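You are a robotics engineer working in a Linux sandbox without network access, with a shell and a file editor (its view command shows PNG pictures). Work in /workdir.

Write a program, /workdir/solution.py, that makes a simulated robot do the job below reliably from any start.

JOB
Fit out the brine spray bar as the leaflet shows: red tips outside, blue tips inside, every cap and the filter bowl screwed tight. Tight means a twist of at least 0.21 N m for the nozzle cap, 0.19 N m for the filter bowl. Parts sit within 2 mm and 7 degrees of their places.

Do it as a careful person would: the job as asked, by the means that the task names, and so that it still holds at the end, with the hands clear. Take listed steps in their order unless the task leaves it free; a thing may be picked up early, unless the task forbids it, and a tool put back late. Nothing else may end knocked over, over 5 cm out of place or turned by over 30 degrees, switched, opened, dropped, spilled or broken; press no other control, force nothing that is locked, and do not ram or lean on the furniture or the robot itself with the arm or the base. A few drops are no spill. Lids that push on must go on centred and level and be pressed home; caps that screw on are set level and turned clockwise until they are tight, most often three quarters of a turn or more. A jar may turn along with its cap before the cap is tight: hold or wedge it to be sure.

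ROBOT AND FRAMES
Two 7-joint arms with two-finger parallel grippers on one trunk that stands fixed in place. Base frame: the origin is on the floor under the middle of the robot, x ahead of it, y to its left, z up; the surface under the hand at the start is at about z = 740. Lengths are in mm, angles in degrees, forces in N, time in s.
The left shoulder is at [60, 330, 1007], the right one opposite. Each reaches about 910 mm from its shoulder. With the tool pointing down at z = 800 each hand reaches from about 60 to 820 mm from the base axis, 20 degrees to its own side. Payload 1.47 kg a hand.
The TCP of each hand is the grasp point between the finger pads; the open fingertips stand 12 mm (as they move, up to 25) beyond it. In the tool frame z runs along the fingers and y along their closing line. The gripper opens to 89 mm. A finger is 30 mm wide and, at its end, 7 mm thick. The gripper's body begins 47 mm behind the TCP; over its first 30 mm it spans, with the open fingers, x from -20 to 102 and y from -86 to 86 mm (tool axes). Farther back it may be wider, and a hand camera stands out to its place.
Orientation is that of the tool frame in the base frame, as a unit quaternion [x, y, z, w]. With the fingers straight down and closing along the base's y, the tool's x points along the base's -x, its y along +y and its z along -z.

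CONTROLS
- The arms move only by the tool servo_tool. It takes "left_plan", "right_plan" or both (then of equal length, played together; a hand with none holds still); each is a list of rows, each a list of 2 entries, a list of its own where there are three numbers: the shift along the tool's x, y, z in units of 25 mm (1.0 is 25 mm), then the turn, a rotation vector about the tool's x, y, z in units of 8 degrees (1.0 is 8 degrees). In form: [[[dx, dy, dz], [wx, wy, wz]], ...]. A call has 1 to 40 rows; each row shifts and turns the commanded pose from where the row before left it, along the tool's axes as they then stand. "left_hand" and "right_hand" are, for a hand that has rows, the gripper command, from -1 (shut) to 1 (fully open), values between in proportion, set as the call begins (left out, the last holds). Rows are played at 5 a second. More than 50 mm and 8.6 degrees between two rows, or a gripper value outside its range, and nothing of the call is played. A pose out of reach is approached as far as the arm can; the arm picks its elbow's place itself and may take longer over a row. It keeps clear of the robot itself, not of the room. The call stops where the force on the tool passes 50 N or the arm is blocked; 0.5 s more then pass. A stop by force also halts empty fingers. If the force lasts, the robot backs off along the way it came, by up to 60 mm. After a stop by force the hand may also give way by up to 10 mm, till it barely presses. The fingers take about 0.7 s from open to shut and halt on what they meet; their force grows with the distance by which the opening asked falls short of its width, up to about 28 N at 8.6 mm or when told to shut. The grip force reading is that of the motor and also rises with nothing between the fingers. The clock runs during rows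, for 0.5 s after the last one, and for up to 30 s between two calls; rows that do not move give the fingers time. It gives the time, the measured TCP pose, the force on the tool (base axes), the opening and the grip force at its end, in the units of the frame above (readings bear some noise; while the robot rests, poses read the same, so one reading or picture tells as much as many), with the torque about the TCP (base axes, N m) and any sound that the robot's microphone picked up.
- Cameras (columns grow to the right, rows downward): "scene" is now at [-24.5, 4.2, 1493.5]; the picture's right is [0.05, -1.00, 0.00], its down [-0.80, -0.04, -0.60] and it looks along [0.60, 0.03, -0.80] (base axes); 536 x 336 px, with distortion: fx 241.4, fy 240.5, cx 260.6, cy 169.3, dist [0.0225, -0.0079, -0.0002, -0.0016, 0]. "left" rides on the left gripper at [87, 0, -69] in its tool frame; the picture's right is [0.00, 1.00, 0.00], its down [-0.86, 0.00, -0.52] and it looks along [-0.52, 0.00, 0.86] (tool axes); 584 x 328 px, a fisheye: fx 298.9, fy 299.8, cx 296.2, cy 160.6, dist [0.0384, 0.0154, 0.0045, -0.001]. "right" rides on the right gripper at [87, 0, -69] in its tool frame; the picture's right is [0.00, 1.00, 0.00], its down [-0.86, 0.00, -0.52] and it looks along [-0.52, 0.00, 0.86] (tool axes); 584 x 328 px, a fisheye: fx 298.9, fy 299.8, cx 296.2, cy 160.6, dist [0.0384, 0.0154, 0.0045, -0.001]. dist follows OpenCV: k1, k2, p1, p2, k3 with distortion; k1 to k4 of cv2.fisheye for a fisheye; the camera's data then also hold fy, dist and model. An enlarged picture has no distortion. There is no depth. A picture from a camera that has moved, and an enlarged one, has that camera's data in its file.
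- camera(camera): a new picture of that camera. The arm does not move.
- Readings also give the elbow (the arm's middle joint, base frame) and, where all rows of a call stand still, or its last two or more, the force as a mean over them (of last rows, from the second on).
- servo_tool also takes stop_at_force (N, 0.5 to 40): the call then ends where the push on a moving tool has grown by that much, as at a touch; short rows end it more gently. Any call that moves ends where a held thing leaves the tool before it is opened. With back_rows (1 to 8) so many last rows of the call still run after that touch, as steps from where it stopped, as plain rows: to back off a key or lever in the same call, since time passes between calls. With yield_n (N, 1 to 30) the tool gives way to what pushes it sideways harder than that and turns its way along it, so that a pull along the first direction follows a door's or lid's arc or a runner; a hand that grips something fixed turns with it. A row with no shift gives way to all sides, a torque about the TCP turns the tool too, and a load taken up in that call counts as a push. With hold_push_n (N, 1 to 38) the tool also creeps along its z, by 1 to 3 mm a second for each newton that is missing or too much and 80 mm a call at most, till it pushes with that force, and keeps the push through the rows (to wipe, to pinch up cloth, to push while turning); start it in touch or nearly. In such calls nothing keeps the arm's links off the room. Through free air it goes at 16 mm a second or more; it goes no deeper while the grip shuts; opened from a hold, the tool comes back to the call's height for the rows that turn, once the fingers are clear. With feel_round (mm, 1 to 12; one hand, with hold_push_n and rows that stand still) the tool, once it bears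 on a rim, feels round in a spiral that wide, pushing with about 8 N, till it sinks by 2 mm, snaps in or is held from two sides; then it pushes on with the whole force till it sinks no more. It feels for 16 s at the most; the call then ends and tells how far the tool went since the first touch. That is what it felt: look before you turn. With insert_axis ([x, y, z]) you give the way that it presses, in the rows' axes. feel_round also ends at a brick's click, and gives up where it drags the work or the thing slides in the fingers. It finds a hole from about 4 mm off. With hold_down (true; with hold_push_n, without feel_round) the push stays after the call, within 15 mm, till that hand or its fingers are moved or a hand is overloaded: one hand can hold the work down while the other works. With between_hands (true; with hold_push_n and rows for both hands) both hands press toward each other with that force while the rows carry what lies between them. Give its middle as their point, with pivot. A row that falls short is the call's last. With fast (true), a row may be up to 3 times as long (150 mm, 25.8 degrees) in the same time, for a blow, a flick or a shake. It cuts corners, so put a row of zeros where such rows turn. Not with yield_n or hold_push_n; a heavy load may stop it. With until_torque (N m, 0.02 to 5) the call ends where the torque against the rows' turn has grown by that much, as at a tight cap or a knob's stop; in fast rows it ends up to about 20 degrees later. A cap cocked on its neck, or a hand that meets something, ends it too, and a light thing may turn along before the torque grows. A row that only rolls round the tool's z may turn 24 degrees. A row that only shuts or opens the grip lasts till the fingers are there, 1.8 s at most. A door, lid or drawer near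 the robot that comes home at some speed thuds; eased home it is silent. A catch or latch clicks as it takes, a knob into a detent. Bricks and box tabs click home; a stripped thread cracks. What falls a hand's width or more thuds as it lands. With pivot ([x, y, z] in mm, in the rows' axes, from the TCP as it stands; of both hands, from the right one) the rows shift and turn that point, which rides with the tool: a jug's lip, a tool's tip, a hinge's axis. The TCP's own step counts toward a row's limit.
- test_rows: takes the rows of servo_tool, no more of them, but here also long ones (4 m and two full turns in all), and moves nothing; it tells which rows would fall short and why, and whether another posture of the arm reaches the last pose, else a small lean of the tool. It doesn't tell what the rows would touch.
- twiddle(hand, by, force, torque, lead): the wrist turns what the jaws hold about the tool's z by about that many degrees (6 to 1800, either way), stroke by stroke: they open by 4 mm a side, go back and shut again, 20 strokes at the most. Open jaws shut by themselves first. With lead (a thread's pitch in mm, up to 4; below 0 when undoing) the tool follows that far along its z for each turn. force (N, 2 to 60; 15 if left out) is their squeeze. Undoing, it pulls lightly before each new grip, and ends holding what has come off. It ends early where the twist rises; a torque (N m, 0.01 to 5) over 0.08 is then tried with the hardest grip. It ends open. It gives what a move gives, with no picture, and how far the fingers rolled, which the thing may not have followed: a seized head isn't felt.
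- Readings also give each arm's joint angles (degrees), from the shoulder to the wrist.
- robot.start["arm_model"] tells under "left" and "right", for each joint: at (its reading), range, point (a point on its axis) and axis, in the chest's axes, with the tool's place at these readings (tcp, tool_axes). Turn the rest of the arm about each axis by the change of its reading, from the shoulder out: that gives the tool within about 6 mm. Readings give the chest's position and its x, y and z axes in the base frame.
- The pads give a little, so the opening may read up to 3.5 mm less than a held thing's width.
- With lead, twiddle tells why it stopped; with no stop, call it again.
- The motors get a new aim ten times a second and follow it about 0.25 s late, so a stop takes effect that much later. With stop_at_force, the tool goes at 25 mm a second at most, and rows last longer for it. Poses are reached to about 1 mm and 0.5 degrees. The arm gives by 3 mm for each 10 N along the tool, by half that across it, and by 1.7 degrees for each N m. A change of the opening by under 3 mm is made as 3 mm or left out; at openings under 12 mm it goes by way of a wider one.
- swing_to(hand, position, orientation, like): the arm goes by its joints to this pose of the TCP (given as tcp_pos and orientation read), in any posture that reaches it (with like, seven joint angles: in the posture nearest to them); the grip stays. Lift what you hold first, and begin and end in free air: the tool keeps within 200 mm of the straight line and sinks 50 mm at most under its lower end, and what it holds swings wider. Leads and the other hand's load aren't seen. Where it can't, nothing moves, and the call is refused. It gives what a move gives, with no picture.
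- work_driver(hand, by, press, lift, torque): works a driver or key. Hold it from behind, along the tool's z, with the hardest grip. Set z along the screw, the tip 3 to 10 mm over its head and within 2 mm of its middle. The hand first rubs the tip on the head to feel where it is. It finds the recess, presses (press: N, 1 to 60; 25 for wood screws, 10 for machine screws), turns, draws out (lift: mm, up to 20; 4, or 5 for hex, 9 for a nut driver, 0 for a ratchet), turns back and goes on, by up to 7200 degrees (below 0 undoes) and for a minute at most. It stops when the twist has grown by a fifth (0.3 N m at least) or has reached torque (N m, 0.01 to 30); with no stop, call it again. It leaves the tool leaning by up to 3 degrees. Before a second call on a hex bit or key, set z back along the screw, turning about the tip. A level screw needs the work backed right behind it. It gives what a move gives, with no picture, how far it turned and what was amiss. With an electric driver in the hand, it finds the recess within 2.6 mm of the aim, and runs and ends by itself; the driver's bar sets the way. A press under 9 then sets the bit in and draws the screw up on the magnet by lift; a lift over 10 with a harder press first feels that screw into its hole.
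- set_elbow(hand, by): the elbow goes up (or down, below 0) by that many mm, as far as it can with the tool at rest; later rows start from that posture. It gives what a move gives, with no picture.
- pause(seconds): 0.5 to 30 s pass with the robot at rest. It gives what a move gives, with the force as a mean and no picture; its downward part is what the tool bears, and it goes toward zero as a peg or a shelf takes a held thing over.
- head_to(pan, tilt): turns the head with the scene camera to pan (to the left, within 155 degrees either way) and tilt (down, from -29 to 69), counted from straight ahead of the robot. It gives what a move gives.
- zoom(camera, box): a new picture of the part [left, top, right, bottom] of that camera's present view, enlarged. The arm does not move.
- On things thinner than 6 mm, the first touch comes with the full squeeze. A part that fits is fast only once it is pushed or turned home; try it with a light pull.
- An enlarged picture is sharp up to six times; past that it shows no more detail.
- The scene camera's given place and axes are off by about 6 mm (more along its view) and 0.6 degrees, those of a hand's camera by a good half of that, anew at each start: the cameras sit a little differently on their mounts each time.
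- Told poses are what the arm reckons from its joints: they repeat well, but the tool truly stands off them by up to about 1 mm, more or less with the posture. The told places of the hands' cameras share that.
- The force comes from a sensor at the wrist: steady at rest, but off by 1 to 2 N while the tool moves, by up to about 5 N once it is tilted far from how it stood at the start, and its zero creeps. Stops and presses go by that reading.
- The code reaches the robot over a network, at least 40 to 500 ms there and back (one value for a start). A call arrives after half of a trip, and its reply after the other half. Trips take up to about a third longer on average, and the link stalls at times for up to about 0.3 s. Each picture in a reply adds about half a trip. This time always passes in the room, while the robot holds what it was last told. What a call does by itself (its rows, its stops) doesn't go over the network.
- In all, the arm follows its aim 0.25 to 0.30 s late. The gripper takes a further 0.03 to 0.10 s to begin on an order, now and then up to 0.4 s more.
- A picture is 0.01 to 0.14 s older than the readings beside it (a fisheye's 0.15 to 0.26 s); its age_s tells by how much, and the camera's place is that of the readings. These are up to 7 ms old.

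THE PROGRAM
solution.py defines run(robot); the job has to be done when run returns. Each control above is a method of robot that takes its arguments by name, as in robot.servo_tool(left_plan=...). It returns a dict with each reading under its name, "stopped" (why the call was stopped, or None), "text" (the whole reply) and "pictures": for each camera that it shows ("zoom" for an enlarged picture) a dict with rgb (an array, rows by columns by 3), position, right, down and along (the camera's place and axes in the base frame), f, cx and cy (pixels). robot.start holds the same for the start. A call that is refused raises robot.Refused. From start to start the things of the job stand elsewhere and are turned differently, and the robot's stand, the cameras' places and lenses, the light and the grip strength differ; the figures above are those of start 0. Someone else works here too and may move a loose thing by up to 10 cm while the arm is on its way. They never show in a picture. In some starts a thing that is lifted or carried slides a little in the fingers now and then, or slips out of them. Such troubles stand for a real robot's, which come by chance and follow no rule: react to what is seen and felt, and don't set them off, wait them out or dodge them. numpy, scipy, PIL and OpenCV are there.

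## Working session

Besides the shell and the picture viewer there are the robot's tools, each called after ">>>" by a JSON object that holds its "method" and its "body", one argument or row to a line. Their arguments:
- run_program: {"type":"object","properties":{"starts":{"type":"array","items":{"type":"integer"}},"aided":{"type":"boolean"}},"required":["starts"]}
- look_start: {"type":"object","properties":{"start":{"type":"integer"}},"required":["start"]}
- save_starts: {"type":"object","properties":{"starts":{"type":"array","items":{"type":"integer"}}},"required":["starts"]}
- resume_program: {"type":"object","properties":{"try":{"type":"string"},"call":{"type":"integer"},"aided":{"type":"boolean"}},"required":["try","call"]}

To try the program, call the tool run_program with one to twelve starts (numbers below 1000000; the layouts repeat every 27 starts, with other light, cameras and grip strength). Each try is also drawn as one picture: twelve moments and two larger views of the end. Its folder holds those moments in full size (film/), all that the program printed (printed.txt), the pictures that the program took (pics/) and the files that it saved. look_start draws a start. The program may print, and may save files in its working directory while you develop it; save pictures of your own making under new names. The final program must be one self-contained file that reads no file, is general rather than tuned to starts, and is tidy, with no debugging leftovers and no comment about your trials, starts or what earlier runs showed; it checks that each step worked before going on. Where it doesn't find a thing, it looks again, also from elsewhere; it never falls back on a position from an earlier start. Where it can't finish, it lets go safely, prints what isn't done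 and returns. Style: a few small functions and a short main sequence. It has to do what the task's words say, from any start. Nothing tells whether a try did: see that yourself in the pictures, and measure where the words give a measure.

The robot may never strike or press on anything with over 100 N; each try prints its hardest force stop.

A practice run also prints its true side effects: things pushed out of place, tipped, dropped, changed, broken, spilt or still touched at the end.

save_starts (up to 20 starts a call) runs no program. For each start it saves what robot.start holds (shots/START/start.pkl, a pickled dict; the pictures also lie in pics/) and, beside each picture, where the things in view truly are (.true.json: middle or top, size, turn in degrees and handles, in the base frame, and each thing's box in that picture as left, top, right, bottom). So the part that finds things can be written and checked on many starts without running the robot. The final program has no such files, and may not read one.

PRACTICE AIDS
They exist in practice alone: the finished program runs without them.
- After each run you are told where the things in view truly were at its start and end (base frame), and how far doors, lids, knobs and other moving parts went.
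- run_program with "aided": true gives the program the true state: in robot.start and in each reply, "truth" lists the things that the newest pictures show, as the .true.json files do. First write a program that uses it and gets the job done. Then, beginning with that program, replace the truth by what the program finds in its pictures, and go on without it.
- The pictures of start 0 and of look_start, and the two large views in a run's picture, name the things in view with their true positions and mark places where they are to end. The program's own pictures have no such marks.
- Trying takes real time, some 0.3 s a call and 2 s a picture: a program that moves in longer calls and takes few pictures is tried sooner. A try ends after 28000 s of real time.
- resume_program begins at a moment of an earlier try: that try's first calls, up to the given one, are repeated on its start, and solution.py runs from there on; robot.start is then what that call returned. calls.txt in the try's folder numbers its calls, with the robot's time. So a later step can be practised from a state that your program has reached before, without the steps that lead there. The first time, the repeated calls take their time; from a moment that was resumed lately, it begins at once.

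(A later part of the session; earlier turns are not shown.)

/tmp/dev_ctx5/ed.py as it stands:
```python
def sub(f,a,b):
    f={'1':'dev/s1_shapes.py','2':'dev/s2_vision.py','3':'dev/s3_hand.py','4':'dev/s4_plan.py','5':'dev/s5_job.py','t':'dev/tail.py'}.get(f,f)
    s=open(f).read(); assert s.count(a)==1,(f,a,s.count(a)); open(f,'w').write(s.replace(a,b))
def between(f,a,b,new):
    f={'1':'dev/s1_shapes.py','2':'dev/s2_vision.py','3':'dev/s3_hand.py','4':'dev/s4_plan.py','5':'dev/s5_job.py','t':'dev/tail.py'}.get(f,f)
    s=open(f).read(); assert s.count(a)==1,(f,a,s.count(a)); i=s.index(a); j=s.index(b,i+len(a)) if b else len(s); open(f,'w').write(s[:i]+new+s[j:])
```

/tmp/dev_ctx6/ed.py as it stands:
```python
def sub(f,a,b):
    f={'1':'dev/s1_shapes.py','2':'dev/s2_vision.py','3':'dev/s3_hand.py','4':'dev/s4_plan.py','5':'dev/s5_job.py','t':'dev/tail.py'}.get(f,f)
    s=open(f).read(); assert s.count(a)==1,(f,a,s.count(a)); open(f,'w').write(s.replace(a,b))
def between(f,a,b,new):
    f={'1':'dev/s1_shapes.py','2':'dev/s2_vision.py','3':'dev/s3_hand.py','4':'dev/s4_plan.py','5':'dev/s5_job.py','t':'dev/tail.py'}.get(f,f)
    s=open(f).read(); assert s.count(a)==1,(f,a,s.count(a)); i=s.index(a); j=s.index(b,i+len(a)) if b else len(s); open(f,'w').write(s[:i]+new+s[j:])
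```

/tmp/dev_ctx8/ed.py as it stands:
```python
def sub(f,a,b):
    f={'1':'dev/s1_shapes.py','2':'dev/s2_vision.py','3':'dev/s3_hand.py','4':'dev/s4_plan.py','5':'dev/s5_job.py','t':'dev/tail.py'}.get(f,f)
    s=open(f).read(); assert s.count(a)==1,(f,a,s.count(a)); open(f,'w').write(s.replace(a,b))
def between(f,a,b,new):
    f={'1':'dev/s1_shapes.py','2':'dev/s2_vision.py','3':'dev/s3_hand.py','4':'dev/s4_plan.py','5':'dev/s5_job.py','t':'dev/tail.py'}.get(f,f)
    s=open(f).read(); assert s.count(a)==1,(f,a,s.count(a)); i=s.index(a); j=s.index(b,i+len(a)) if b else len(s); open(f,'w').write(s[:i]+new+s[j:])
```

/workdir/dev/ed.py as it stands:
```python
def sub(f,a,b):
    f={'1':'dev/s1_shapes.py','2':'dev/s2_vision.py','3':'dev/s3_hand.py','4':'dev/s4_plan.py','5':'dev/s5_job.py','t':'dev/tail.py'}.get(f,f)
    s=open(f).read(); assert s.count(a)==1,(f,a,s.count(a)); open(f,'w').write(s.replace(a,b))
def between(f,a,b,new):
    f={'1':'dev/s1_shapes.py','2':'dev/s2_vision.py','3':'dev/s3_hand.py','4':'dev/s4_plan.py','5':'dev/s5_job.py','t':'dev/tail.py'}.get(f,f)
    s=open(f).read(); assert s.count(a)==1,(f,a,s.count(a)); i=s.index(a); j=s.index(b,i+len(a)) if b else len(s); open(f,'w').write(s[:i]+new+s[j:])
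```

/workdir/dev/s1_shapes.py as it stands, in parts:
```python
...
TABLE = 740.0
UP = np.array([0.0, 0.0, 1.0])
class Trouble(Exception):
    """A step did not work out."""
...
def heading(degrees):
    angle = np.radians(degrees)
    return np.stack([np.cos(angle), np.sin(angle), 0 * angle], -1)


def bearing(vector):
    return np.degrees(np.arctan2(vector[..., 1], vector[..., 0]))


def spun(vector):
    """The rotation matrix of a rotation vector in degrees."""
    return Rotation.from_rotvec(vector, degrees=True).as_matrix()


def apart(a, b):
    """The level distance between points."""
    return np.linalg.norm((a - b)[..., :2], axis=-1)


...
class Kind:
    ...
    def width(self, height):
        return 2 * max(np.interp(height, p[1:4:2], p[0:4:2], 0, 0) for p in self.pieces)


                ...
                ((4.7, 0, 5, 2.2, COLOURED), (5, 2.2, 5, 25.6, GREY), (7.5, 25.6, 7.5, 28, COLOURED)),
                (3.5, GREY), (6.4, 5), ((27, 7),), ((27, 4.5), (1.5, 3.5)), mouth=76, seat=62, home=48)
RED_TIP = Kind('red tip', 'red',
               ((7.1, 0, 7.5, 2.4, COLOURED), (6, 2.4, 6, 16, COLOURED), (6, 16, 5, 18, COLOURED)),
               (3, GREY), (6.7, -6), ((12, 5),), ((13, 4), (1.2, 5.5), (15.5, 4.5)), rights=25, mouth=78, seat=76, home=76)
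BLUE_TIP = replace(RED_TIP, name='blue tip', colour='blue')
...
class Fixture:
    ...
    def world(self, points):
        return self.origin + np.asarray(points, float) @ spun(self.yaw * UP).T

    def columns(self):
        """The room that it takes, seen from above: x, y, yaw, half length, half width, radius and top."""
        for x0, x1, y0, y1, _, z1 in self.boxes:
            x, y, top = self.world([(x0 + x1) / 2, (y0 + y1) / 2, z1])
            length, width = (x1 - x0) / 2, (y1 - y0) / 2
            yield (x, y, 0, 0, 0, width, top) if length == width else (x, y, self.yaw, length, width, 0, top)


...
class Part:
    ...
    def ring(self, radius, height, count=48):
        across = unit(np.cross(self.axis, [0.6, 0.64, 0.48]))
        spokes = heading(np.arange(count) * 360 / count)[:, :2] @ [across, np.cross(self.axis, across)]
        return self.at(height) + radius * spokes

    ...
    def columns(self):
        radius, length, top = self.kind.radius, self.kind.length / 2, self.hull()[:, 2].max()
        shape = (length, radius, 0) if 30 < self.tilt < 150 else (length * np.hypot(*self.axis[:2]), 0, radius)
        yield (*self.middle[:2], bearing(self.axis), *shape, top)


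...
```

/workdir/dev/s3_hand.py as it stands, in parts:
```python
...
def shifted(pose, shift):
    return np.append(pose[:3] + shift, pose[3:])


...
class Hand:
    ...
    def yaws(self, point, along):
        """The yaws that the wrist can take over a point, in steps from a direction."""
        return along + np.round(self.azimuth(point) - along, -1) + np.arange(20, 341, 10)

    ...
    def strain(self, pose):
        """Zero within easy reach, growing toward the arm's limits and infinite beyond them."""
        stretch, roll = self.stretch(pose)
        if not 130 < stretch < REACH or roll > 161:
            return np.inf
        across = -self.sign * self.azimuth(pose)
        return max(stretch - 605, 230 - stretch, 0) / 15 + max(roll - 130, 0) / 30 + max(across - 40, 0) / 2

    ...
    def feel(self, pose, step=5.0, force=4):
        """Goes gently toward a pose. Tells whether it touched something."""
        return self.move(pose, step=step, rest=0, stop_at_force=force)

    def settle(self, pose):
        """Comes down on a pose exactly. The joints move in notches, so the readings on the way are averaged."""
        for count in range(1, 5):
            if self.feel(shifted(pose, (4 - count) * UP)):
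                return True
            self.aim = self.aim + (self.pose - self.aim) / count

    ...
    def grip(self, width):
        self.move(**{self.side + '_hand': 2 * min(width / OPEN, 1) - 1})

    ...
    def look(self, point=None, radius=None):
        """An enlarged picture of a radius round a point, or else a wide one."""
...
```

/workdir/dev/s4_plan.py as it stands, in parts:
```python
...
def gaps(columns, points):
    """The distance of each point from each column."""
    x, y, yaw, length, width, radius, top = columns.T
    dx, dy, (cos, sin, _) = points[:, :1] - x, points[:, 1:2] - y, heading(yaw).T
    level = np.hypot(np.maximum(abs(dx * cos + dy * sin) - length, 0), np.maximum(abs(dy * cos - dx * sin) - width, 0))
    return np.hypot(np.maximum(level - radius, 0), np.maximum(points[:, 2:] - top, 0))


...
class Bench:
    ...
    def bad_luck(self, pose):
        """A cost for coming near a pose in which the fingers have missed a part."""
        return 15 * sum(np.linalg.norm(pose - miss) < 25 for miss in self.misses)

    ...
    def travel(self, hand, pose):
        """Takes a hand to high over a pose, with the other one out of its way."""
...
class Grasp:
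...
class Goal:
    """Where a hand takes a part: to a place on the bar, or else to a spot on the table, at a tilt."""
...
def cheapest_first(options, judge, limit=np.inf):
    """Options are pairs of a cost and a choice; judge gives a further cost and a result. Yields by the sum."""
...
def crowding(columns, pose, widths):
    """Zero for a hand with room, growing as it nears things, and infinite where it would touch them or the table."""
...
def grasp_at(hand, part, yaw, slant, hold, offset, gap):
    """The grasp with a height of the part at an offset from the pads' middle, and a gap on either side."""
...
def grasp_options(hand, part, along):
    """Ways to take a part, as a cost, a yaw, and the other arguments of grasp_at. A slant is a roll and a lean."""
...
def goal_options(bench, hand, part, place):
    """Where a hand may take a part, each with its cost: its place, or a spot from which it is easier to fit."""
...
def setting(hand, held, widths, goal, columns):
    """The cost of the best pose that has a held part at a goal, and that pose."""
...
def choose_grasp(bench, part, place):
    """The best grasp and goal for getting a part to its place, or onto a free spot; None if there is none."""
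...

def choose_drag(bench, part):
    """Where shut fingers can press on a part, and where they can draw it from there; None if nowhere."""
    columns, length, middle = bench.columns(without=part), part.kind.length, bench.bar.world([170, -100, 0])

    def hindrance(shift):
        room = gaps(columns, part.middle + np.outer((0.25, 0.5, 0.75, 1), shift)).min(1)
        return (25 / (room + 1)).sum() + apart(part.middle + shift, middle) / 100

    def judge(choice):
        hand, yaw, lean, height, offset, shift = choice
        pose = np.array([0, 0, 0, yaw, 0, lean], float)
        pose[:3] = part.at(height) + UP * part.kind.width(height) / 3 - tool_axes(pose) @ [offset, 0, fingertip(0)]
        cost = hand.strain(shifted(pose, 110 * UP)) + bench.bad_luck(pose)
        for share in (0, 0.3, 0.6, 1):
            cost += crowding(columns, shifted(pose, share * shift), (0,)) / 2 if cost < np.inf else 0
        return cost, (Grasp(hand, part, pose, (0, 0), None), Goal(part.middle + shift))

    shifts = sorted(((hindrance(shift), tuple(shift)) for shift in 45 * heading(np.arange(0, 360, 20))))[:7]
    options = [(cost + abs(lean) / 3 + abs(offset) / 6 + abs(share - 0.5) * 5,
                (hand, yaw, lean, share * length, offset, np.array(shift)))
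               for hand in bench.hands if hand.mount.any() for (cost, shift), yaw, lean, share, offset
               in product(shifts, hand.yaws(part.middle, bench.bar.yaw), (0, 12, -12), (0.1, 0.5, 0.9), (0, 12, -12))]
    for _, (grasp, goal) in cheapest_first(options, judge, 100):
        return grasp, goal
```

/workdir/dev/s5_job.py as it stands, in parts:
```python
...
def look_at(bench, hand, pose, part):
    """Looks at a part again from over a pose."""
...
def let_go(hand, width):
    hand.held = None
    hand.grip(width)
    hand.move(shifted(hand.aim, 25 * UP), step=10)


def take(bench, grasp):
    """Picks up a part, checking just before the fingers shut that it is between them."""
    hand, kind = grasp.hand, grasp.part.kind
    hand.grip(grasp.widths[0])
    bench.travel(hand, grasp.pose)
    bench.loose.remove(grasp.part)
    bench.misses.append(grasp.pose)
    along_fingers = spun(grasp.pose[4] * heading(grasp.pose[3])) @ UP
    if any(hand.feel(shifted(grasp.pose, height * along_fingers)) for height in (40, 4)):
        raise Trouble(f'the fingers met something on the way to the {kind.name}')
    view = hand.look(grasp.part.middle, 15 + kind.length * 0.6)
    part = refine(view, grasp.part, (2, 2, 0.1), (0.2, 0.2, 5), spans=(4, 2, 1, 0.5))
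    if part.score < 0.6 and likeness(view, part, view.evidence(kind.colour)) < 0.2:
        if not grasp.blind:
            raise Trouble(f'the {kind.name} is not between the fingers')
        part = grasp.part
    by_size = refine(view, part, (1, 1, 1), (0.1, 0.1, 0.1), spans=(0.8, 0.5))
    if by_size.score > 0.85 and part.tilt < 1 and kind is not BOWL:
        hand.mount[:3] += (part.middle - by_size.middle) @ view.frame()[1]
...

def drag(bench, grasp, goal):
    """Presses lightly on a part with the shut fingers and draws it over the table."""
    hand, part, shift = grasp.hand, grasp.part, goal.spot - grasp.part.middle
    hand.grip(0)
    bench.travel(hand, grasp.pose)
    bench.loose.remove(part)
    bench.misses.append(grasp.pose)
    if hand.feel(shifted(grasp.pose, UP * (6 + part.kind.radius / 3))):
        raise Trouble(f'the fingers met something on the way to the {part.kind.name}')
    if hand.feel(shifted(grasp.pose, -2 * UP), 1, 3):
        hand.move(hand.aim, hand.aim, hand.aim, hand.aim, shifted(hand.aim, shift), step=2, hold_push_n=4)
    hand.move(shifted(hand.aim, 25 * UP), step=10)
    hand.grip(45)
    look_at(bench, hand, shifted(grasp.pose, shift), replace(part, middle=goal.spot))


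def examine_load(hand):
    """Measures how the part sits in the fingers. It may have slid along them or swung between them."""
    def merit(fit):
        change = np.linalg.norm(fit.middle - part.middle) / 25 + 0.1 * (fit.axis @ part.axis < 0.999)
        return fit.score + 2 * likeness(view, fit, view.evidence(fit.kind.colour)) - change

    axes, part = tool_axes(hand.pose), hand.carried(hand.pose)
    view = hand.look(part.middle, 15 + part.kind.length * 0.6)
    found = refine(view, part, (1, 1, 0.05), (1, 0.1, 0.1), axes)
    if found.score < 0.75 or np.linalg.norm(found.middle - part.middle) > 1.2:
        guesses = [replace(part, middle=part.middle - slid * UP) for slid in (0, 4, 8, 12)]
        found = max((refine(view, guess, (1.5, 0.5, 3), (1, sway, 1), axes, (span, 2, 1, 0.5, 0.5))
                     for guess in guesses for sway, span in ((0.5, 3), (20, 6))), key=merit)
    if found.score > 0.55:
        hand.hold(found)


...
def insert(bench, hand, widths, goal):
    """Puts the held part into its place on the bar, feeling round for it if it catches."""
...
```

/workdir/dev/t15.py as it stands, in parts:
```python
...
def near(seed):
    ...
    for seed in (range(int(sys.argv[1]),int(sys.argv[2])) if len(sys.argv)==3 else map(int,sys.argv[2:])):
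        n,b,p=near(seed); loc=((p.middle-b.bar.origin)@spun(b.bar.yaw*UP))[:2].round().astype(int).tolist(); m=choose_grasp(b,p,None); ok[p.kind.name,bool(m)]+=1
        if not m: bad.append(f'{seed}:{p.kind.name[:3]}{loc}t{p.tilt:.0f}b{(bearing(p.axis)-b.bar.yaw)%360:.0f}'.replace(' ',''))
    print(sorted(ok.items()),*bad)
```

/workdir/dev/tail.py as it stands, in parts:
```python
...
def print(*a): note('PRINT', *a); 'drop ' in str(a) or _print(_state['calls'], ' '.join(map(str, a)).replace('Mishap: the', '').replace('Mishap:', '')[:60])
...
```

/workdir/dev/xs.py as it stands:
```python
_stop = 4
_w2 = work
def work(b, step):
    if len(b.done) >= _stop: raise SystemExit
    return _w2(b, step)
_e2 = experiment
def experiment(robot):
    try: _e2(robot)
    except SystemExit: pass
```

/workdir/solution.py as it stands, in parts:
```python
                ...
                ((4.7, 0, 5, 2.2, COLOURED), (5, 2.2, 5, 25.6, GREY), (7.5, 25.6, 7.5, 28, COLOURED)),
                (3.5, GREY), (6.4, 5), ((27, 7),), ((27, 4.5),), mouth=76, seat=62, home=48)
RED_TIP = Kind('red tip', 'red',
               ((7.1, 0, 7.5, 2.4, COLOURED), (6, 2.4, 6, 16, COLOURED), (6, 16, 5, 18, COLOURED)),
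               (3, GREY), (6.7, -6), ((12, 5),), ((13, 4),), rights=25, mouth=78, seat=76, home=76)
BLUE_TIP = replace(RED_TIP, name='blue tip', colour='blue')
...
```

View /workdir/v/a.png

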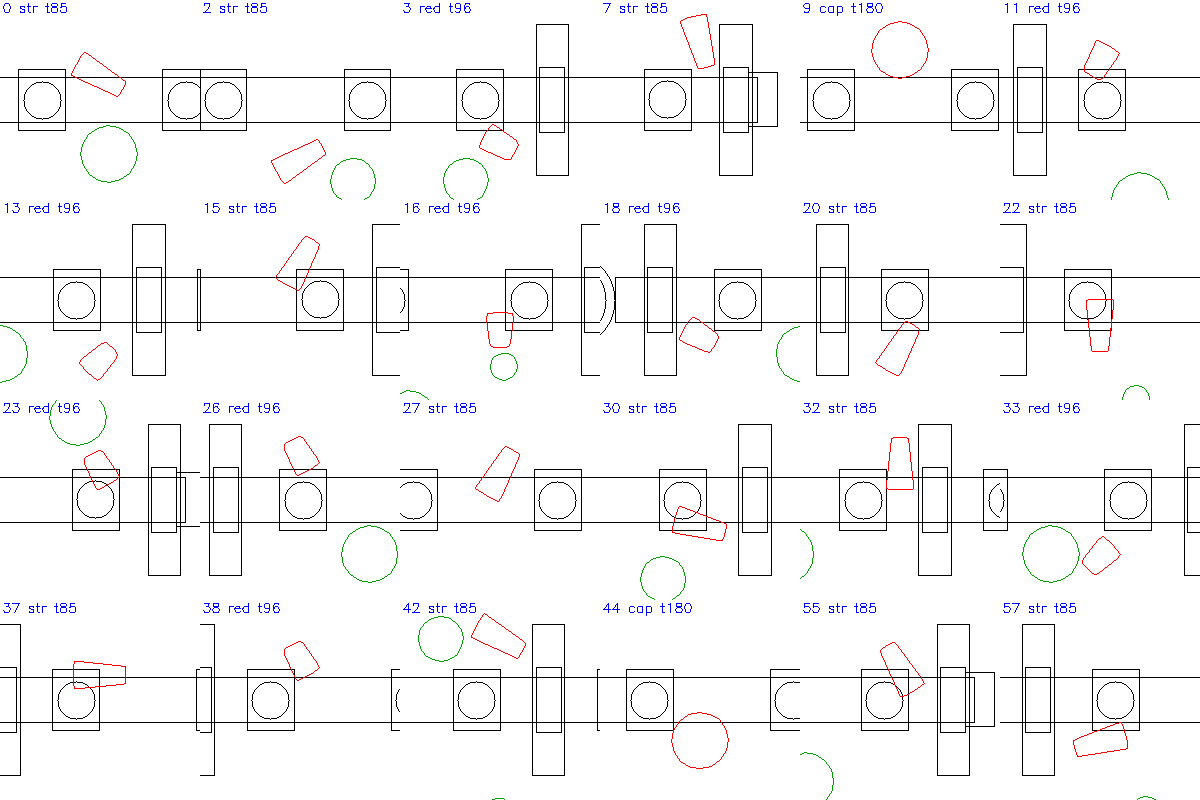

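```bash
cd /workdir; cat > /tmp/h.py <<'E'
import sys; sys.path.insert(0,'dev')
from t15 import *
for seed in map(int,sys.argv[1:]):
    n,b,p=near(seed); cols=b.columns(without=p); res=[]
    for hand in b.hands:
        goals=list(goal_options(b,hand,p,None))
        for cost,(h,yaw,style) in grasp_options(hand,p,b.bar.yaw):
            g=grasp_at(hand,p,yaw,*style); st=hand.strain(shifted(g.pose,110*UP))
            if st<np.inf:
                c=crowding(cols,g.pose,g.widths)
                if c<np.inf: res.append((cost+st+c,cost,st,c,g,goals,style))
    res.sort(key=lambda r:r[0]); print(seed,p.kind.name,len(res),end=' | ')
    for t,cost,st,c,g,goals,style in res[:2]:
        s=min((f+setting(g.hand,g.held,g.widths,goal,cols)[0],goal.tilt) for f,goal in goals)
        print(f'opt{cost:.0f} strain{st:.0f} crowd{c:.0f} set{s[0]:.0f}@{s[1]}',style,end=' | ')
    print(flush=True)
E
export OMP_NUM_THREADS=1; (python3 /tmp/h.py 9 11 20 26 27 2 0 & python3 /tmp/h.py 38 55 15 7 13 22 44; wait)
```

```text
38 red tip 0 | 
9 cap 0 | 
55 strainer 0 | 
15 strainer 0 | 
11 red tip 0 | 
7 strainer 1 | opt5 strain0 crowd31 set32@90 ((0, 0), (27, 4.5), -9, 2.5) | 
20 strainer 3 | opt25 strain0 crowd11 setinf@0 ((0, 0), (14.0, 4.2), 13.5, 2.5) | opt24 strain5 crowd11 set28@90 ((0, 0), (14.0, 4.2), -13.5, 2.5) | 
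13 red tip 0 | 
26 red tip 4 | opt24 strain0 crowd14 setinf@0 ((0, 0), (9.0, 4.35), 13.5, 2.5) | opt25 strain0 crowd14 set29@90 ((0, 0), (9.0, 4.35), -13.5, 2.5) | 
22 strainer 0 | 
27 strainer 0 | 
2 strainer 0 | 
0 strainer 0 | 
44 cap 8 | opt8 strain2 crowd3 setinf@0 ((0, 0), (1, 6), -13.5, 6) | opt8 strain2 crowd3 setinf@0 ((0, 0), (1, 6), 13.5, 6) | 
```

```bash
cd /workdir; python3 - <<'E'
import sys; sys.path.insert(0,'dev')
from ed import *
sub('1',"((27, 7),), ((27, 4.5), (1.5, 3.5)), mouth=76","((27, 7),), ((27, 4.5),), mouth=76")
sub('1',"((12, 5),), ((13, 4), (1.2, 5.5), (15.5, 4.5)), rights=25","((12, 5),), ((13, 4),), rights=25")
between('4',"def choose_drag(",None,'''def choose_drag(bench, part):
    """A pinch on a side of a part that stands out, and a spot to which it can be drawn; None if there is none."""
    columns, kind, middle = bench.columns(without=part), part.kind, bench.bar.world([170, -100, 0])
    surface = np.vstack([part.ring(kind.width(height) / 2, height, 16) for height in np.linspace(0, kind.length, 15)])

    def hindrance(shift):
        room = gaps(columns, part.middle + np.outer((0.25, 0.5, 0.75, 1), shift)).min(1)
        return (25 / (room + 1)).sum() + apart(part.middle + shift, middle) / 100

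    @lru_cache(maxsize=None)
    def pinch(hand, yaw, side, depth):
        x, y, _ = (surface @ spun(yaw * UP)).T
        edge = (side * x).max() - depth * kind.radius
        between = y[side * x > edge - 2]
        point = spun(yaw * UP) @ [side * (edge + 15), (between.max() + between.min()) / 2, TABLE + 27]
        pose, widths = np.append(point, [yaw, 0, 0]), (round(np.ptp(between)) + 5, 12)
        cost = hand.strain(shifted(pose, 110 * UP)) + bench.bad_luck(pose) + crowding(columns, pose, widths)
        return cost + 8 * abs(heading(yaw + 90) @ part.axis), Grasp(hand, part, pose, widths, None)

    def judge(choice):
        (cost, grasp), shift = pinch(*choice[:4]), choice[4]
        for share in (0.15, 0.4, 0.7, 1):
            cost += crowding(columns, shifted(grasp.pose, share * shift), grasp.widths) / 3 if cost < np.inf else 0
        return cost, (grasp, Goal(part.middle + shift))

    shifts = sorted((hindrance(shift), tuple(shift)) for shift in 45 * heading(np.arange(0, 360, 20)))[:7]
    options = [(cost - shifts[0][0] + 5 / depth, (hand, yaw, side, depth, np.array(shift)))
               for hand in bench.hands if hand.mount.any() for (cost, shift), yaw, side, depth
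               in product(shifts, hand.yaws(part.middle, bench.bar.yaw), (1, -1), (0.45, 0.7, 1.1, 1.8))]
    for _, (grasp, goal) in cheapest_first(options, judge, 100):
        return grasp, goal
''')
between('5',"def drag(bench","def examine_load",'''def drag(bench, grasp, goal):
    """Pinches a part and draws it over the table into the open."""
    hand, shift = grasp.hand, goal.spot - grasp.part.middle
    reach_for(bench, grasp)
    hand.settle(grasp.pose)
    hand.grip(0)
    hand.feel(shifted(hand.aim, shift + UP), 3, 12)
    let_go(hand, max(grasp.widths[0], hand.width + 8))
    look_at(bench, hand, hand.aim, replace(grasp.part, middle=goal.spot))


''')
between('5',"def take(bench, grasp):","    view = hand.look(grasp.part.middle, 15",'''def reach_for(bench, grasp):
    """Brings the open fingers down round a part, to just over the pose of a grasp."""
    hand, along_fingers = grasp.hand, spun(grasp.pose[4] * heading(grasp.pose[3])) @ UP
    hand.grip(grasp.widths[0])
    bench.travel(hand, grasp.pose)
    bench.loose.remove(grasp.part)
    bench.misses.append(grasp.pose)
    if any(hand.feel(shifted(grasp.pose, height * along_fingers)) for height in (40, 4)):
        raise Trouble(f'the fingers met something on the way to the {grasp.part.kind.name}')


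def take(bench, grasp):
    """Picks up a part, checking just before the fingers shut that it is between them."""
    hand, kind = grasp.hand, grasp.part.kind
    reach_for(bench, grasp)
''')
sub('dev/t15.py',"m=choose_grasp(b,p,None);","m=choose_drag(b,p);")
sub('dev/t15.py',"        if not m: bad","        if m: print(seed,p.kind.name,loc,f'rel{(m[0].pose[3]-b.bar.yaw)%360:.0f} w{m[0].widths[0]} to{(bearing(m[1].spot-p.middle)-b.bar.yaw)%360:.0f}',end='; ')\n        if not m: bad")
E
export OMP_NUM_THREADS=1; time (python3 dev/t15.py - 0 2 3 7 8 9 11 13 15 16 18 20 21 22 23 & python3 dev/t15.py - 26 27 30 32 33 36 37 38 42 44 55 57 58 59; wait)
```

```text
26 red tip [93, 25] rel90 w24 to30; 36 red tip [81, -21] rel90 w20 to330; 38 red tip [271, 22] rel270 w20 to10; 44 cap [123, -23] rel270 w36 to290; 55 strainer [343, 18] rel90 w19 to150; 58 red tip [81, -20] rel100 w24 to330; 59 cap [88, -12] rel90 w27 to310; [(('cap', True), 2), (('red tip', False), 1), (('red tip', True), 4), (('strainer', False), 6), (('strainer', True), 1)] 27:str[143,15]t85b240 30:str[184,-14]t85b165 32:str[195,20]t85b270 33:red[159,-32]t96b225 37:str[268,14]t85b180 42:str[188,34]t85b150 57:str[86,-23]t85b15
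0 strainer [127, 13] rel90 w17 to70; 7 strainer [353, 32] rel120 w20 to110; 8 red tip [171, -23] rel90 w20 to250; 11 red tip [254, 22] rel270 w21 to10; 13 red tip [188, -33] rel70 w21 to310; 15 strainer [324, 21] rel270 w19 to170; 20 strainer [252, -26] rel80 w20 to290; 21 red tip [273, 17] rel80 w19 to150; [(('cap', False), 1), (('red tip', False), 4), (('red tip', True), 4), (('strainer', False), 2), (('strainer', True), 4)] 2:str[137,-33]t85b210 3:red[186,-24]t96b330 9:cap[133,28]t180b270 16:red[319,-17]t96b270 18:red[74,-20]t96b330 22:str[102,-14]t85b90 23:red[337,17]t96b120
real	0m23.102s
user	0m39.234s
sys	0m5.834s
```

```bash
cd /workdir; cat > /tmp/h.py <<'E'
import sys; sys.path.insert(0,'dev')
from t15 import *
for seed in map(int,sys.argv[1:]):
    n,b,p=near(seed); cols=b.columns(without=p); kind=p.kind
    surface = np.vstack([p.ring(kind.width(height) / 2, height, 16) for height in np.linspace(0, kind.length, 15)]); out=[]
    for hand in b.hands:
      for yaw in hand.yaws(p.middle,b.bar.yaw):
        for side in (1,-1):
          for depth in (.45,.7,1.1,1.8):
            x, y, _ = (surface @ spun(yaw * UP)).T; edge = (side * x).max() - depth * kind.radius; between = y[side * x > edge - 2]
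            point = spun(yaw * UP) @ [side * (edge + 15), (between.max() + between.min()) / 2, TABLE + 27]
            pose, widths = np.append(point, [yaw, 0, 0]), (round(np.ptp(between)) + 5, 12); c=crowding(cols,pose,widths)
            if c<np.inf: out.append(f'{hand.side[0]}{(yaw-b.bar.yaw)%360:.0f}/{depth}:c{c:.0f}s{hand.strain(shifted(pose,110*UP)):.0f}')
    print(seed,n,kind.name,len(out),*out[:8])
E
python3 /tmp/h.py 9 22 27 2 16 32 57 23
```

```text
9 8 cap 43 l80/0.45:c2sinf l80/0.7:c2sinf l80/1.1:c14sinf l90/0.45:c1sinf l90/0.7:c2sinf l90/1.1:c2sinf l100/0.45:c2sinf l100/0.7:c2sinf
22 15 strainer 0
27 0 strainer 24 l80/0.45:c7s2 l80/0.7:c19s2 l90/0.45:c1s1 l90/0.7:c1s1 l90/1.1:c3s1 l100/0.45:c12s1 l260/0.45:c7s1 l260/0.7:c19s1
2 16 strainer 2 r60/0.45:c11sinf r60/0.7:c14sinf
16 10 red tip 0
32 17 strainer 0
57 1 strainer 16 l90/1.1:c27s1 l100/0.45:c9s0 l100/0.7:c8s0 l110/0.45:c8s0 l270/1.1:c27s0 l280/0.45:c9s0 l280/0.7:c8s0 l290/0.45:c8s0
23 0 red tip 0
```

```bash
cd /workdir; python3 - <<'E'
import sys; sys.path.insert(0,'dev')
from ed import *
sub('4',"""    shifts = sorted((hindrance(shift), tuple(shift)) for shift in 45 * heading(np.arange(0, 360, 20)))[:7]
    options = [(cost - shifts[0][0] + 5 / depth, (hand, yaw, side, depth, np.array(shift)))
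               for hand in bench.hands if hand.mount.any() for (cost, shift), yaw, side, depth
               in product(shifts, hand.yaws(part.middle, bench.bar.yaw), (1, -1), (0.45, 0.7, 1.1, 1.8))]
""","""    ways = sorted((hindrance(45 * heading(angle)), angle) for angle in range(0, 360, 20))[:7]
    options = [(cost - ways[0][0] + 5 / depth + 100 / length, (hand, yaw, side, depth, length * heading(angle)))
               for hand in bench.hands if hand.mount.any() for (cost, angle), length, yaw, side, depth
               in product(ways, (45, 20), hand.yaws(part.middle, bench.bar.yaw), (1, -1), (0.45, 0.7, 1.1, 1.8))]
""")
E
export OMP_NUM_THREADS=1; time (python3 dev/t15.py - 0 2 3 7 8 9 11 13 15 16 18 20 21 22 23 & python3 dev/t15.py - 26 27 30 32 33 36 37 38 42 44 55 57 58 59; wait); python3 dev/resume.py 030_start10 395 dev/xs.py
```

```text
26 red tip [93, 25] rel90 w24 to30; 27 strainer [143, 15] rel270 w19 to150; 36 red tip [81, -21] rel90 w20 to330; 38 red tip [271, 22] rel270 w20 to10; 44 cap [123, -23] rel270 w36 to290; 55 strainer [343, 18] rel270 w19 to130; 57 strainer [86, -23] rel280 w34 to10; 58 red tip [81, -20] rel100 w24 to330; 59 cap [88, -12] rel90 w27 to310; [(('cap', True), 2), (('red tip', False), 1), (('red tip', True), 4), (('strainer', False), 4), (('strainer', True), 3)] 30:str[184,-14]t85b165 32:str[195,20]t85b270 33:red[159,-32]t96b225 37:str[268,14]t85b180 42:str[188,34]t85b150
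0 strainer [127, 13] rel90 w17 to70; 7 strainer [353, 32] rel120 w20 to110; 8 red tip [171, -23] rel90 w20 to250; 11 red tip [254, 22] rel260 w21 to30; 13 red tip [188, -33] rel70 w21 to250; 15 strainer [324, 21] rel270 w19 to170; 20 strainer [252, -26] rel80 w20 to290; 21 red tip [273, 17] rel270 w19 to50; [(('cap', False), 1), (('red tip', False), 4), (('red tip', True), 4), (('strainer', False), 2), (('strainer', True), 4)] 2:str[137,-33]t85b210 3:red[186,-24]t96b330 9:cap[133,28]t180b270 16:red[319,-17]t96b270 18:red[74,-20]t96b330 22:str[102,-14]t85b90 23:red[337,17]t96b120
CompletedProcess(args=['dev/build.sh', 'dev/xr.py dev/xs.py'], returncode=0, stdout='1586 solution.py\n', stderr='')
real	0m30.522s
user	0m50.017s
sys	0m6.836s
```

>>> {"method": "resume_program", "body": {
  "try": "030_start10",
  "call": 395
}}

```text
start 10: the program ran to its end; ended at 2302 s after 630 calls; force stops 0; side effects: none; picture: runs/035_start10/film.png
truly, at the start (base frame, mm): tip strainer middle [432.0, 383.0, 754.0], turned 149.0 degrees; red spray tip middle [329.0, -226.0, 749.0], turned 4.0 degrees; tip strainer middle [529.0, 67.0, 754.0], turned -33.0 degrees; blue spray tip middle [413.0, -101.0, 749.0], turned 13.0 degrees; tip strainer middle [541.0, 261.0, 754.0], turned -149.0 degrees; blue spray tip middle [320.0, -80.0, 749.0], turned 48.0 degrees; tip strainer middle [521.0, 322.0, 754.0], turned -92.0 degrees; red spray tip middle [450.0, -345.0, 749.0], turned -37.0 degrees; filter screen middle [526.0, -18.0, 770.0], turned -65.0 degrees; nozzle cap middle [239.0, 163.0, 748.0], turned -50.0 degrees; nozzle cap middle [233.0, 383.0, 748.0], turned 156.0 degrees; nozzle cap middle [384.0, -48.0, 748.0], turned 0.0 degrees;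 nozzle cap middle [533.0, -334.0, 748.0], turned 24.0 degrees; filter bowl middle [320.0, 62.0, 765.0], turned -3.0 degrees; strainer block middle [340.0, 220.0, 749.0], turned -90.0 degrees; leaflet middle [688.0, 1.0, 873.0], turned -83.0 degrees
truly, at the end (base frame, mm): tip strainer middle [450.0, 125.0, 802.0], turned 145.0 degrees; red spray tip middle [329.0, -226.0, 749.0], turned 4.0 degrees; tip strainer middle [445.0, -27.0, 746.0], turned 40.0 degrees; blue spray tip middle [413.0, -101.0, 749.0], turned 13.0 degrees; tip strainer middle [450.0, -35.0, 802.0], turned -148.0 degrees; blue spray tip middle [320.0, -80.0, 749.0], turned 48.0 degrees; tip strainer middle [449.0, 45.0, 802.0], turned 13.0 degrees; red spray tip middle [450.0, -345.0, 749.0], turned -37.0 degrees; filter screen middle [510.0, 40.0, 753.0], turned -81.0 degrees; nozzle cap middle [550.0, 419.0, 748.0], turned -50.0 degrees; nozzle cap middle [233.0, 383.0, 748.0], turned 156.0 degrees; nozzle cap middle [530.0, -60.0, 748.0], turned -30.0 degrees; nozzle cap middle [533.0, -334.0, 748.0], turned 24.0 degrees; filter bowl middle [320.0, 62.0, 765.0], turned -3.0 degrees
60  strainer is no longer where it was.
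126  no way was found to take the strainer.
159  no way was found to take the strainer.
192  no way was found to take the strainer.
225  no way was found to take the strainer.
258  no way was found to take the strainer.
291  no way was found to take the strainer.
324  no way was found to take the strainer.
357  no way was found to take the strainer.
389  no way was found to take the strainer.
493  strainer is no longer where it was.
530  no way was found to take the strainer.
563  no way was found to take the strainer.
595  no way was found to take the strainer.
630 Not done: fit strainer, fit red tip, fit red tip, fit blue t
```

```bash
cd /workdir; W=215 dev/lg 035_start10 38 130 "place_fix|elbow|examine|detect|take_stock|park|refine|inspect|recover|> work|! work|> look_at" | head -30;  W=215 dev/lg 035_start10 390 495 "place_fix|elbow|examine|detect|take_stock|park|refine|inspect|recover|> work|! work|> look_at|feel|grip|settle|stopped" | head -30
```

```text
 39 845 choose_grasp <strainer [473.99, -21.16, 746.4] t85.0 b128 s0.80> 335 -> None (2.7s)
 39 845 choose_drag <strainer [473.99, -21.16, 746.4] t85.0 b128 s0.80> -> (G[left [493.1 -29.2 767. 170. 0. 0. ] rel210 (21, 12) heldNone c0], Goal[[496.5 -60.1] None 0.0]) (2.8s)
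 44 868 <look_at -> <strainer [472.01, -23.88, 746.4] t85.0 b138 s0.86> 
 44 868 choose_grasp <strainer [472.01, -23.88, 746.4] t85.0 b138 s0.86> 335 -> None (2.6s)
 44 868 choose_drag <strainer [472.01, -23.88, 746.4] t85.0 b138 s0.86> -> (G[left [492. -31.6 767. 170. 0. 0. ] rel210 (19, 12) heldNone c0], Goal[[494.5 -62.9] None 0.0]) (3.6s)
 44 868 > drag G[left [492. -31.6 767. 170. 0. 0. ] rel210 (19, 12) heldNone c0] Goal[[494.5 -62.9] None 0.0]
 52 888 settle [492. -31.6 767. 170. 0. 0. ] -> None at [492.5 -31.5 767.2 169.8 0.3 0.3] w19.2 F[0.1, 0.3, 0.2] Tz-0.01 q[3, 43, 42, 104, -38, 48, 54] e1196 
 54 893 feel [514.7 -70.6 768. 170. 0.1 0.1] -> False at [514.4 -70.9 769. 169.8 0.3 0.3] w0.0 F[-0.1, 0.2, 0.0] Tz-0.01 q[10, 49, 40, 92, -37, 53, 53] e1170 
 60 901 ! look_at Trouble('the strainer is no longer where it was')
 60 901 ! drag Trouble('the strainer is no longer where it was')
 60 901 PRINT Mishap: the strainer is no longer where it was.
 96 993 choose_grasp <strainer [435.67, -31.57, 746.4] t85.0 b80 s0.46> 335 -> None (3.3s)
 97 993 choose_grasp <cap [382.76, -47.55, 748.0] t0.0 b126 s0.98> None -> (G[right [382.8 -47.5 767.7 340. 0. 0. ] rel299 (43, 31) held[-0. -0. 19.7] c9], Goal[[529.6 -60. ] None 0]) 
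 100 1004 <look_at -> <cap [383.19, -48.08, 748.0] t0.0 b152 s0.99> 
 101 1004 choose_grasp <cap [383.19, -48.08, 748.0] t0.0 b152 s0.99> None -> (G[right [383.2 -48.1 767.7 340. 0. 0. ] rel299 (43, 31) held[-0. -0. 19.7] c9], Goal[[529.6 -60. ] None 0]) 
 101 1004 > take G[right [383.2 -48.1 767.7 340. 0. 0. ] rel299 (43, 31) held[-0. -0. 19.7] c9]
 111 1021 settle [383.6 -48. 767.7 340. 0. 0. ] -> None at [384.1 -47.6 767.3 340. -0.1 -0. ] w43.2 F[0.0, -0.2, -0.2] Tz0.0 q[58, 15, -16, 137, 8, 29, -125] e1277 
 112 1023 grip 0 -> None w31.5 gf27.8 
 114 1026 > set_down right (43, 31) Goal[[529.6 -60. ] None 0]
 120 1035 feel [530. -60.1 773. 310. -0. -0. ] -> False at [529.8 -60.3 772.9 310.2 0.1 0. ] w31.5 F[0.3, 0.0, -0.2] Tz-0.01 q[50, 31, -22, 111, 17, 40, -112] e1232 
 121 1037 stopped: in row 7 (right hand): the force on the tool changed by as much as 
 121 1037 feel [530. -60.1 763. 310. -0. -0. ] -> True at [530.1 -59.7 767.3 310.2 0.1 0. ] w31.5 F[0.1, 0.0, 0.0] Tz0.0 q[50, 32, -21, 111, 18, 40, -112] e1229 
 126 1043 <look_at -> <cap [529.38, -59.52, 748.0] t0.0 b148 s0.99> 
 126 1043 choose_grasp <strainer [435.67, -31.57, 746.4] t85.0 b80 s0.46> 335 -> None (3.2s)
 126 1043 choose_drag <strainer [435.67, -31.57, 746.4] t85.0 b80 s0.46> -> None 
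 126 1043 PRINT Mishap: no way was found to take the strainer.
 129 1057 unfold -> None at [285. -571.3 1049.6 132.7 0.3 0.1] w42.9 F[0.3, 0.0, -0.1] Tz-0.01 q[-44, -29, -2, 131, -1, 79, 2] e1288 
 392 1740 unfold -> None at [284.9 -570.6 1049.9 132.9 -0.2 0.1] w0.0 F[0.4, 0.1, -0.1] Tz-0.02 q[-44, -29, -2, 131, -1, 78, 1] e1288 
 459 1890 choose_grasp <strainer [245.84, 187.61, 746.4] t85.0 b-105 s0.58> 335 -> None (9.5s)
 460 1890 choose_grasp <cap [238.8, 162.88, 748.0] t0.0 b-130 s0.99> None -> (G[left [238.8 162.9 767.7 70. 0. 0. ] rel113 (43, 31) held[-0. -0. 19.7] c12], Goal[[549.6 420. ] None 0]) (1.6s)
 463 1906 <look_at -> <cap [239.07, 162.62, 748.0] t0.0 b-148 s0.99> 
 464 1906 choose_grasp <cap [239.07, 162.62, 748.0] t0.0 b-148 s0.99> None -> (G[left [239.1 162.6 767.7 70. 0. 0. ] rel113 (43, 31) held[-0. -0. 19.7] c12], Goal[[549.6 420. ] None 0]) (1.5s)
 464 1906 > take G[left [239.1 162.6 767.7 70. 0. 0. ] rel113 (43, 31) held[-0. -0. 19.7] c12]
 477 1929 > set_down left (43, 31) Goal[[549.6 420. ] None 0]
 489 1948 <look_at -> <cap [549.96, 419.38, 748.0] t0.0 b-146 s0.99> 
 490 1948 choose_grasp <strainer [245.84, 187.61, 746.4] t85.0 b-105 s0.58> 335 -> (G[left [242.5 175.2 771.4 75. 0. -30. ] rel115 (27, 15) held[1.4 0. 28. ] c15], Goal[[549.6 -120. ] None 0]) (2.0s)
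 493 1956 ! look_at Trouble('the strainer is no longer where it was')
 493 1956 PRINT Mishap: the strainer is no longer where it was.
```

```bash
cd /workdir; ls; ls dev; wc -l dev/s*.py; cat dev/build.sh
```

```text
__pycache__
dev
montage.py
pics
runs
shots
solution.py
start0
v
base.py
build.sh
c1.py
cam.py
e1.py
e10.py
e11.py
e2.py
e3.py
e4.py
e5.py
e6.py
e7.py
e8.py
e9.py
ed.py
exp.py
lg
lib.py
m1.py
m2.py
m3.py
m3b.py
m4.py
m5.py
m6.py
m7.py
m8.py
metro.py
mot.py
resume.py
s1_shapes.py
s2_vision.py
s3_hand.py
s4_plan.py
s5_job.py
show.py
t1.py
t10.py
t11.py
t12.py
t13.py
t14.py
t15.py
t2.py
t3.py
t4.py
t5.py
t6.py
t7.py
t8.py
t9.py
tail.py
truths.py
x0.npy
x1.py
x2.py
x3.npy
x3b.npy
x4.py
x5.py
x6.py
x7.py
x8.py
xr.py
xs.py
  192 dev/s1_shapes.py
  353 dev/s2_vision.py
  193 dev/s3_hand.py
  321 dev/s4_plan.py
  404 dev/s5_job.py
   10 dev/show.py
 1473 total
#!/bin/bash
# build.sh [final | experiment.py]
cd /workdir
if [ "$1" = final ]; then cat dev/s[0-9]_*.py > solution.py; else cat dev/s[0-9]_*.py dev/tail.py $1 > solution.py; fi
python3 -m py_compile solution.py && wc -l solution.py
```

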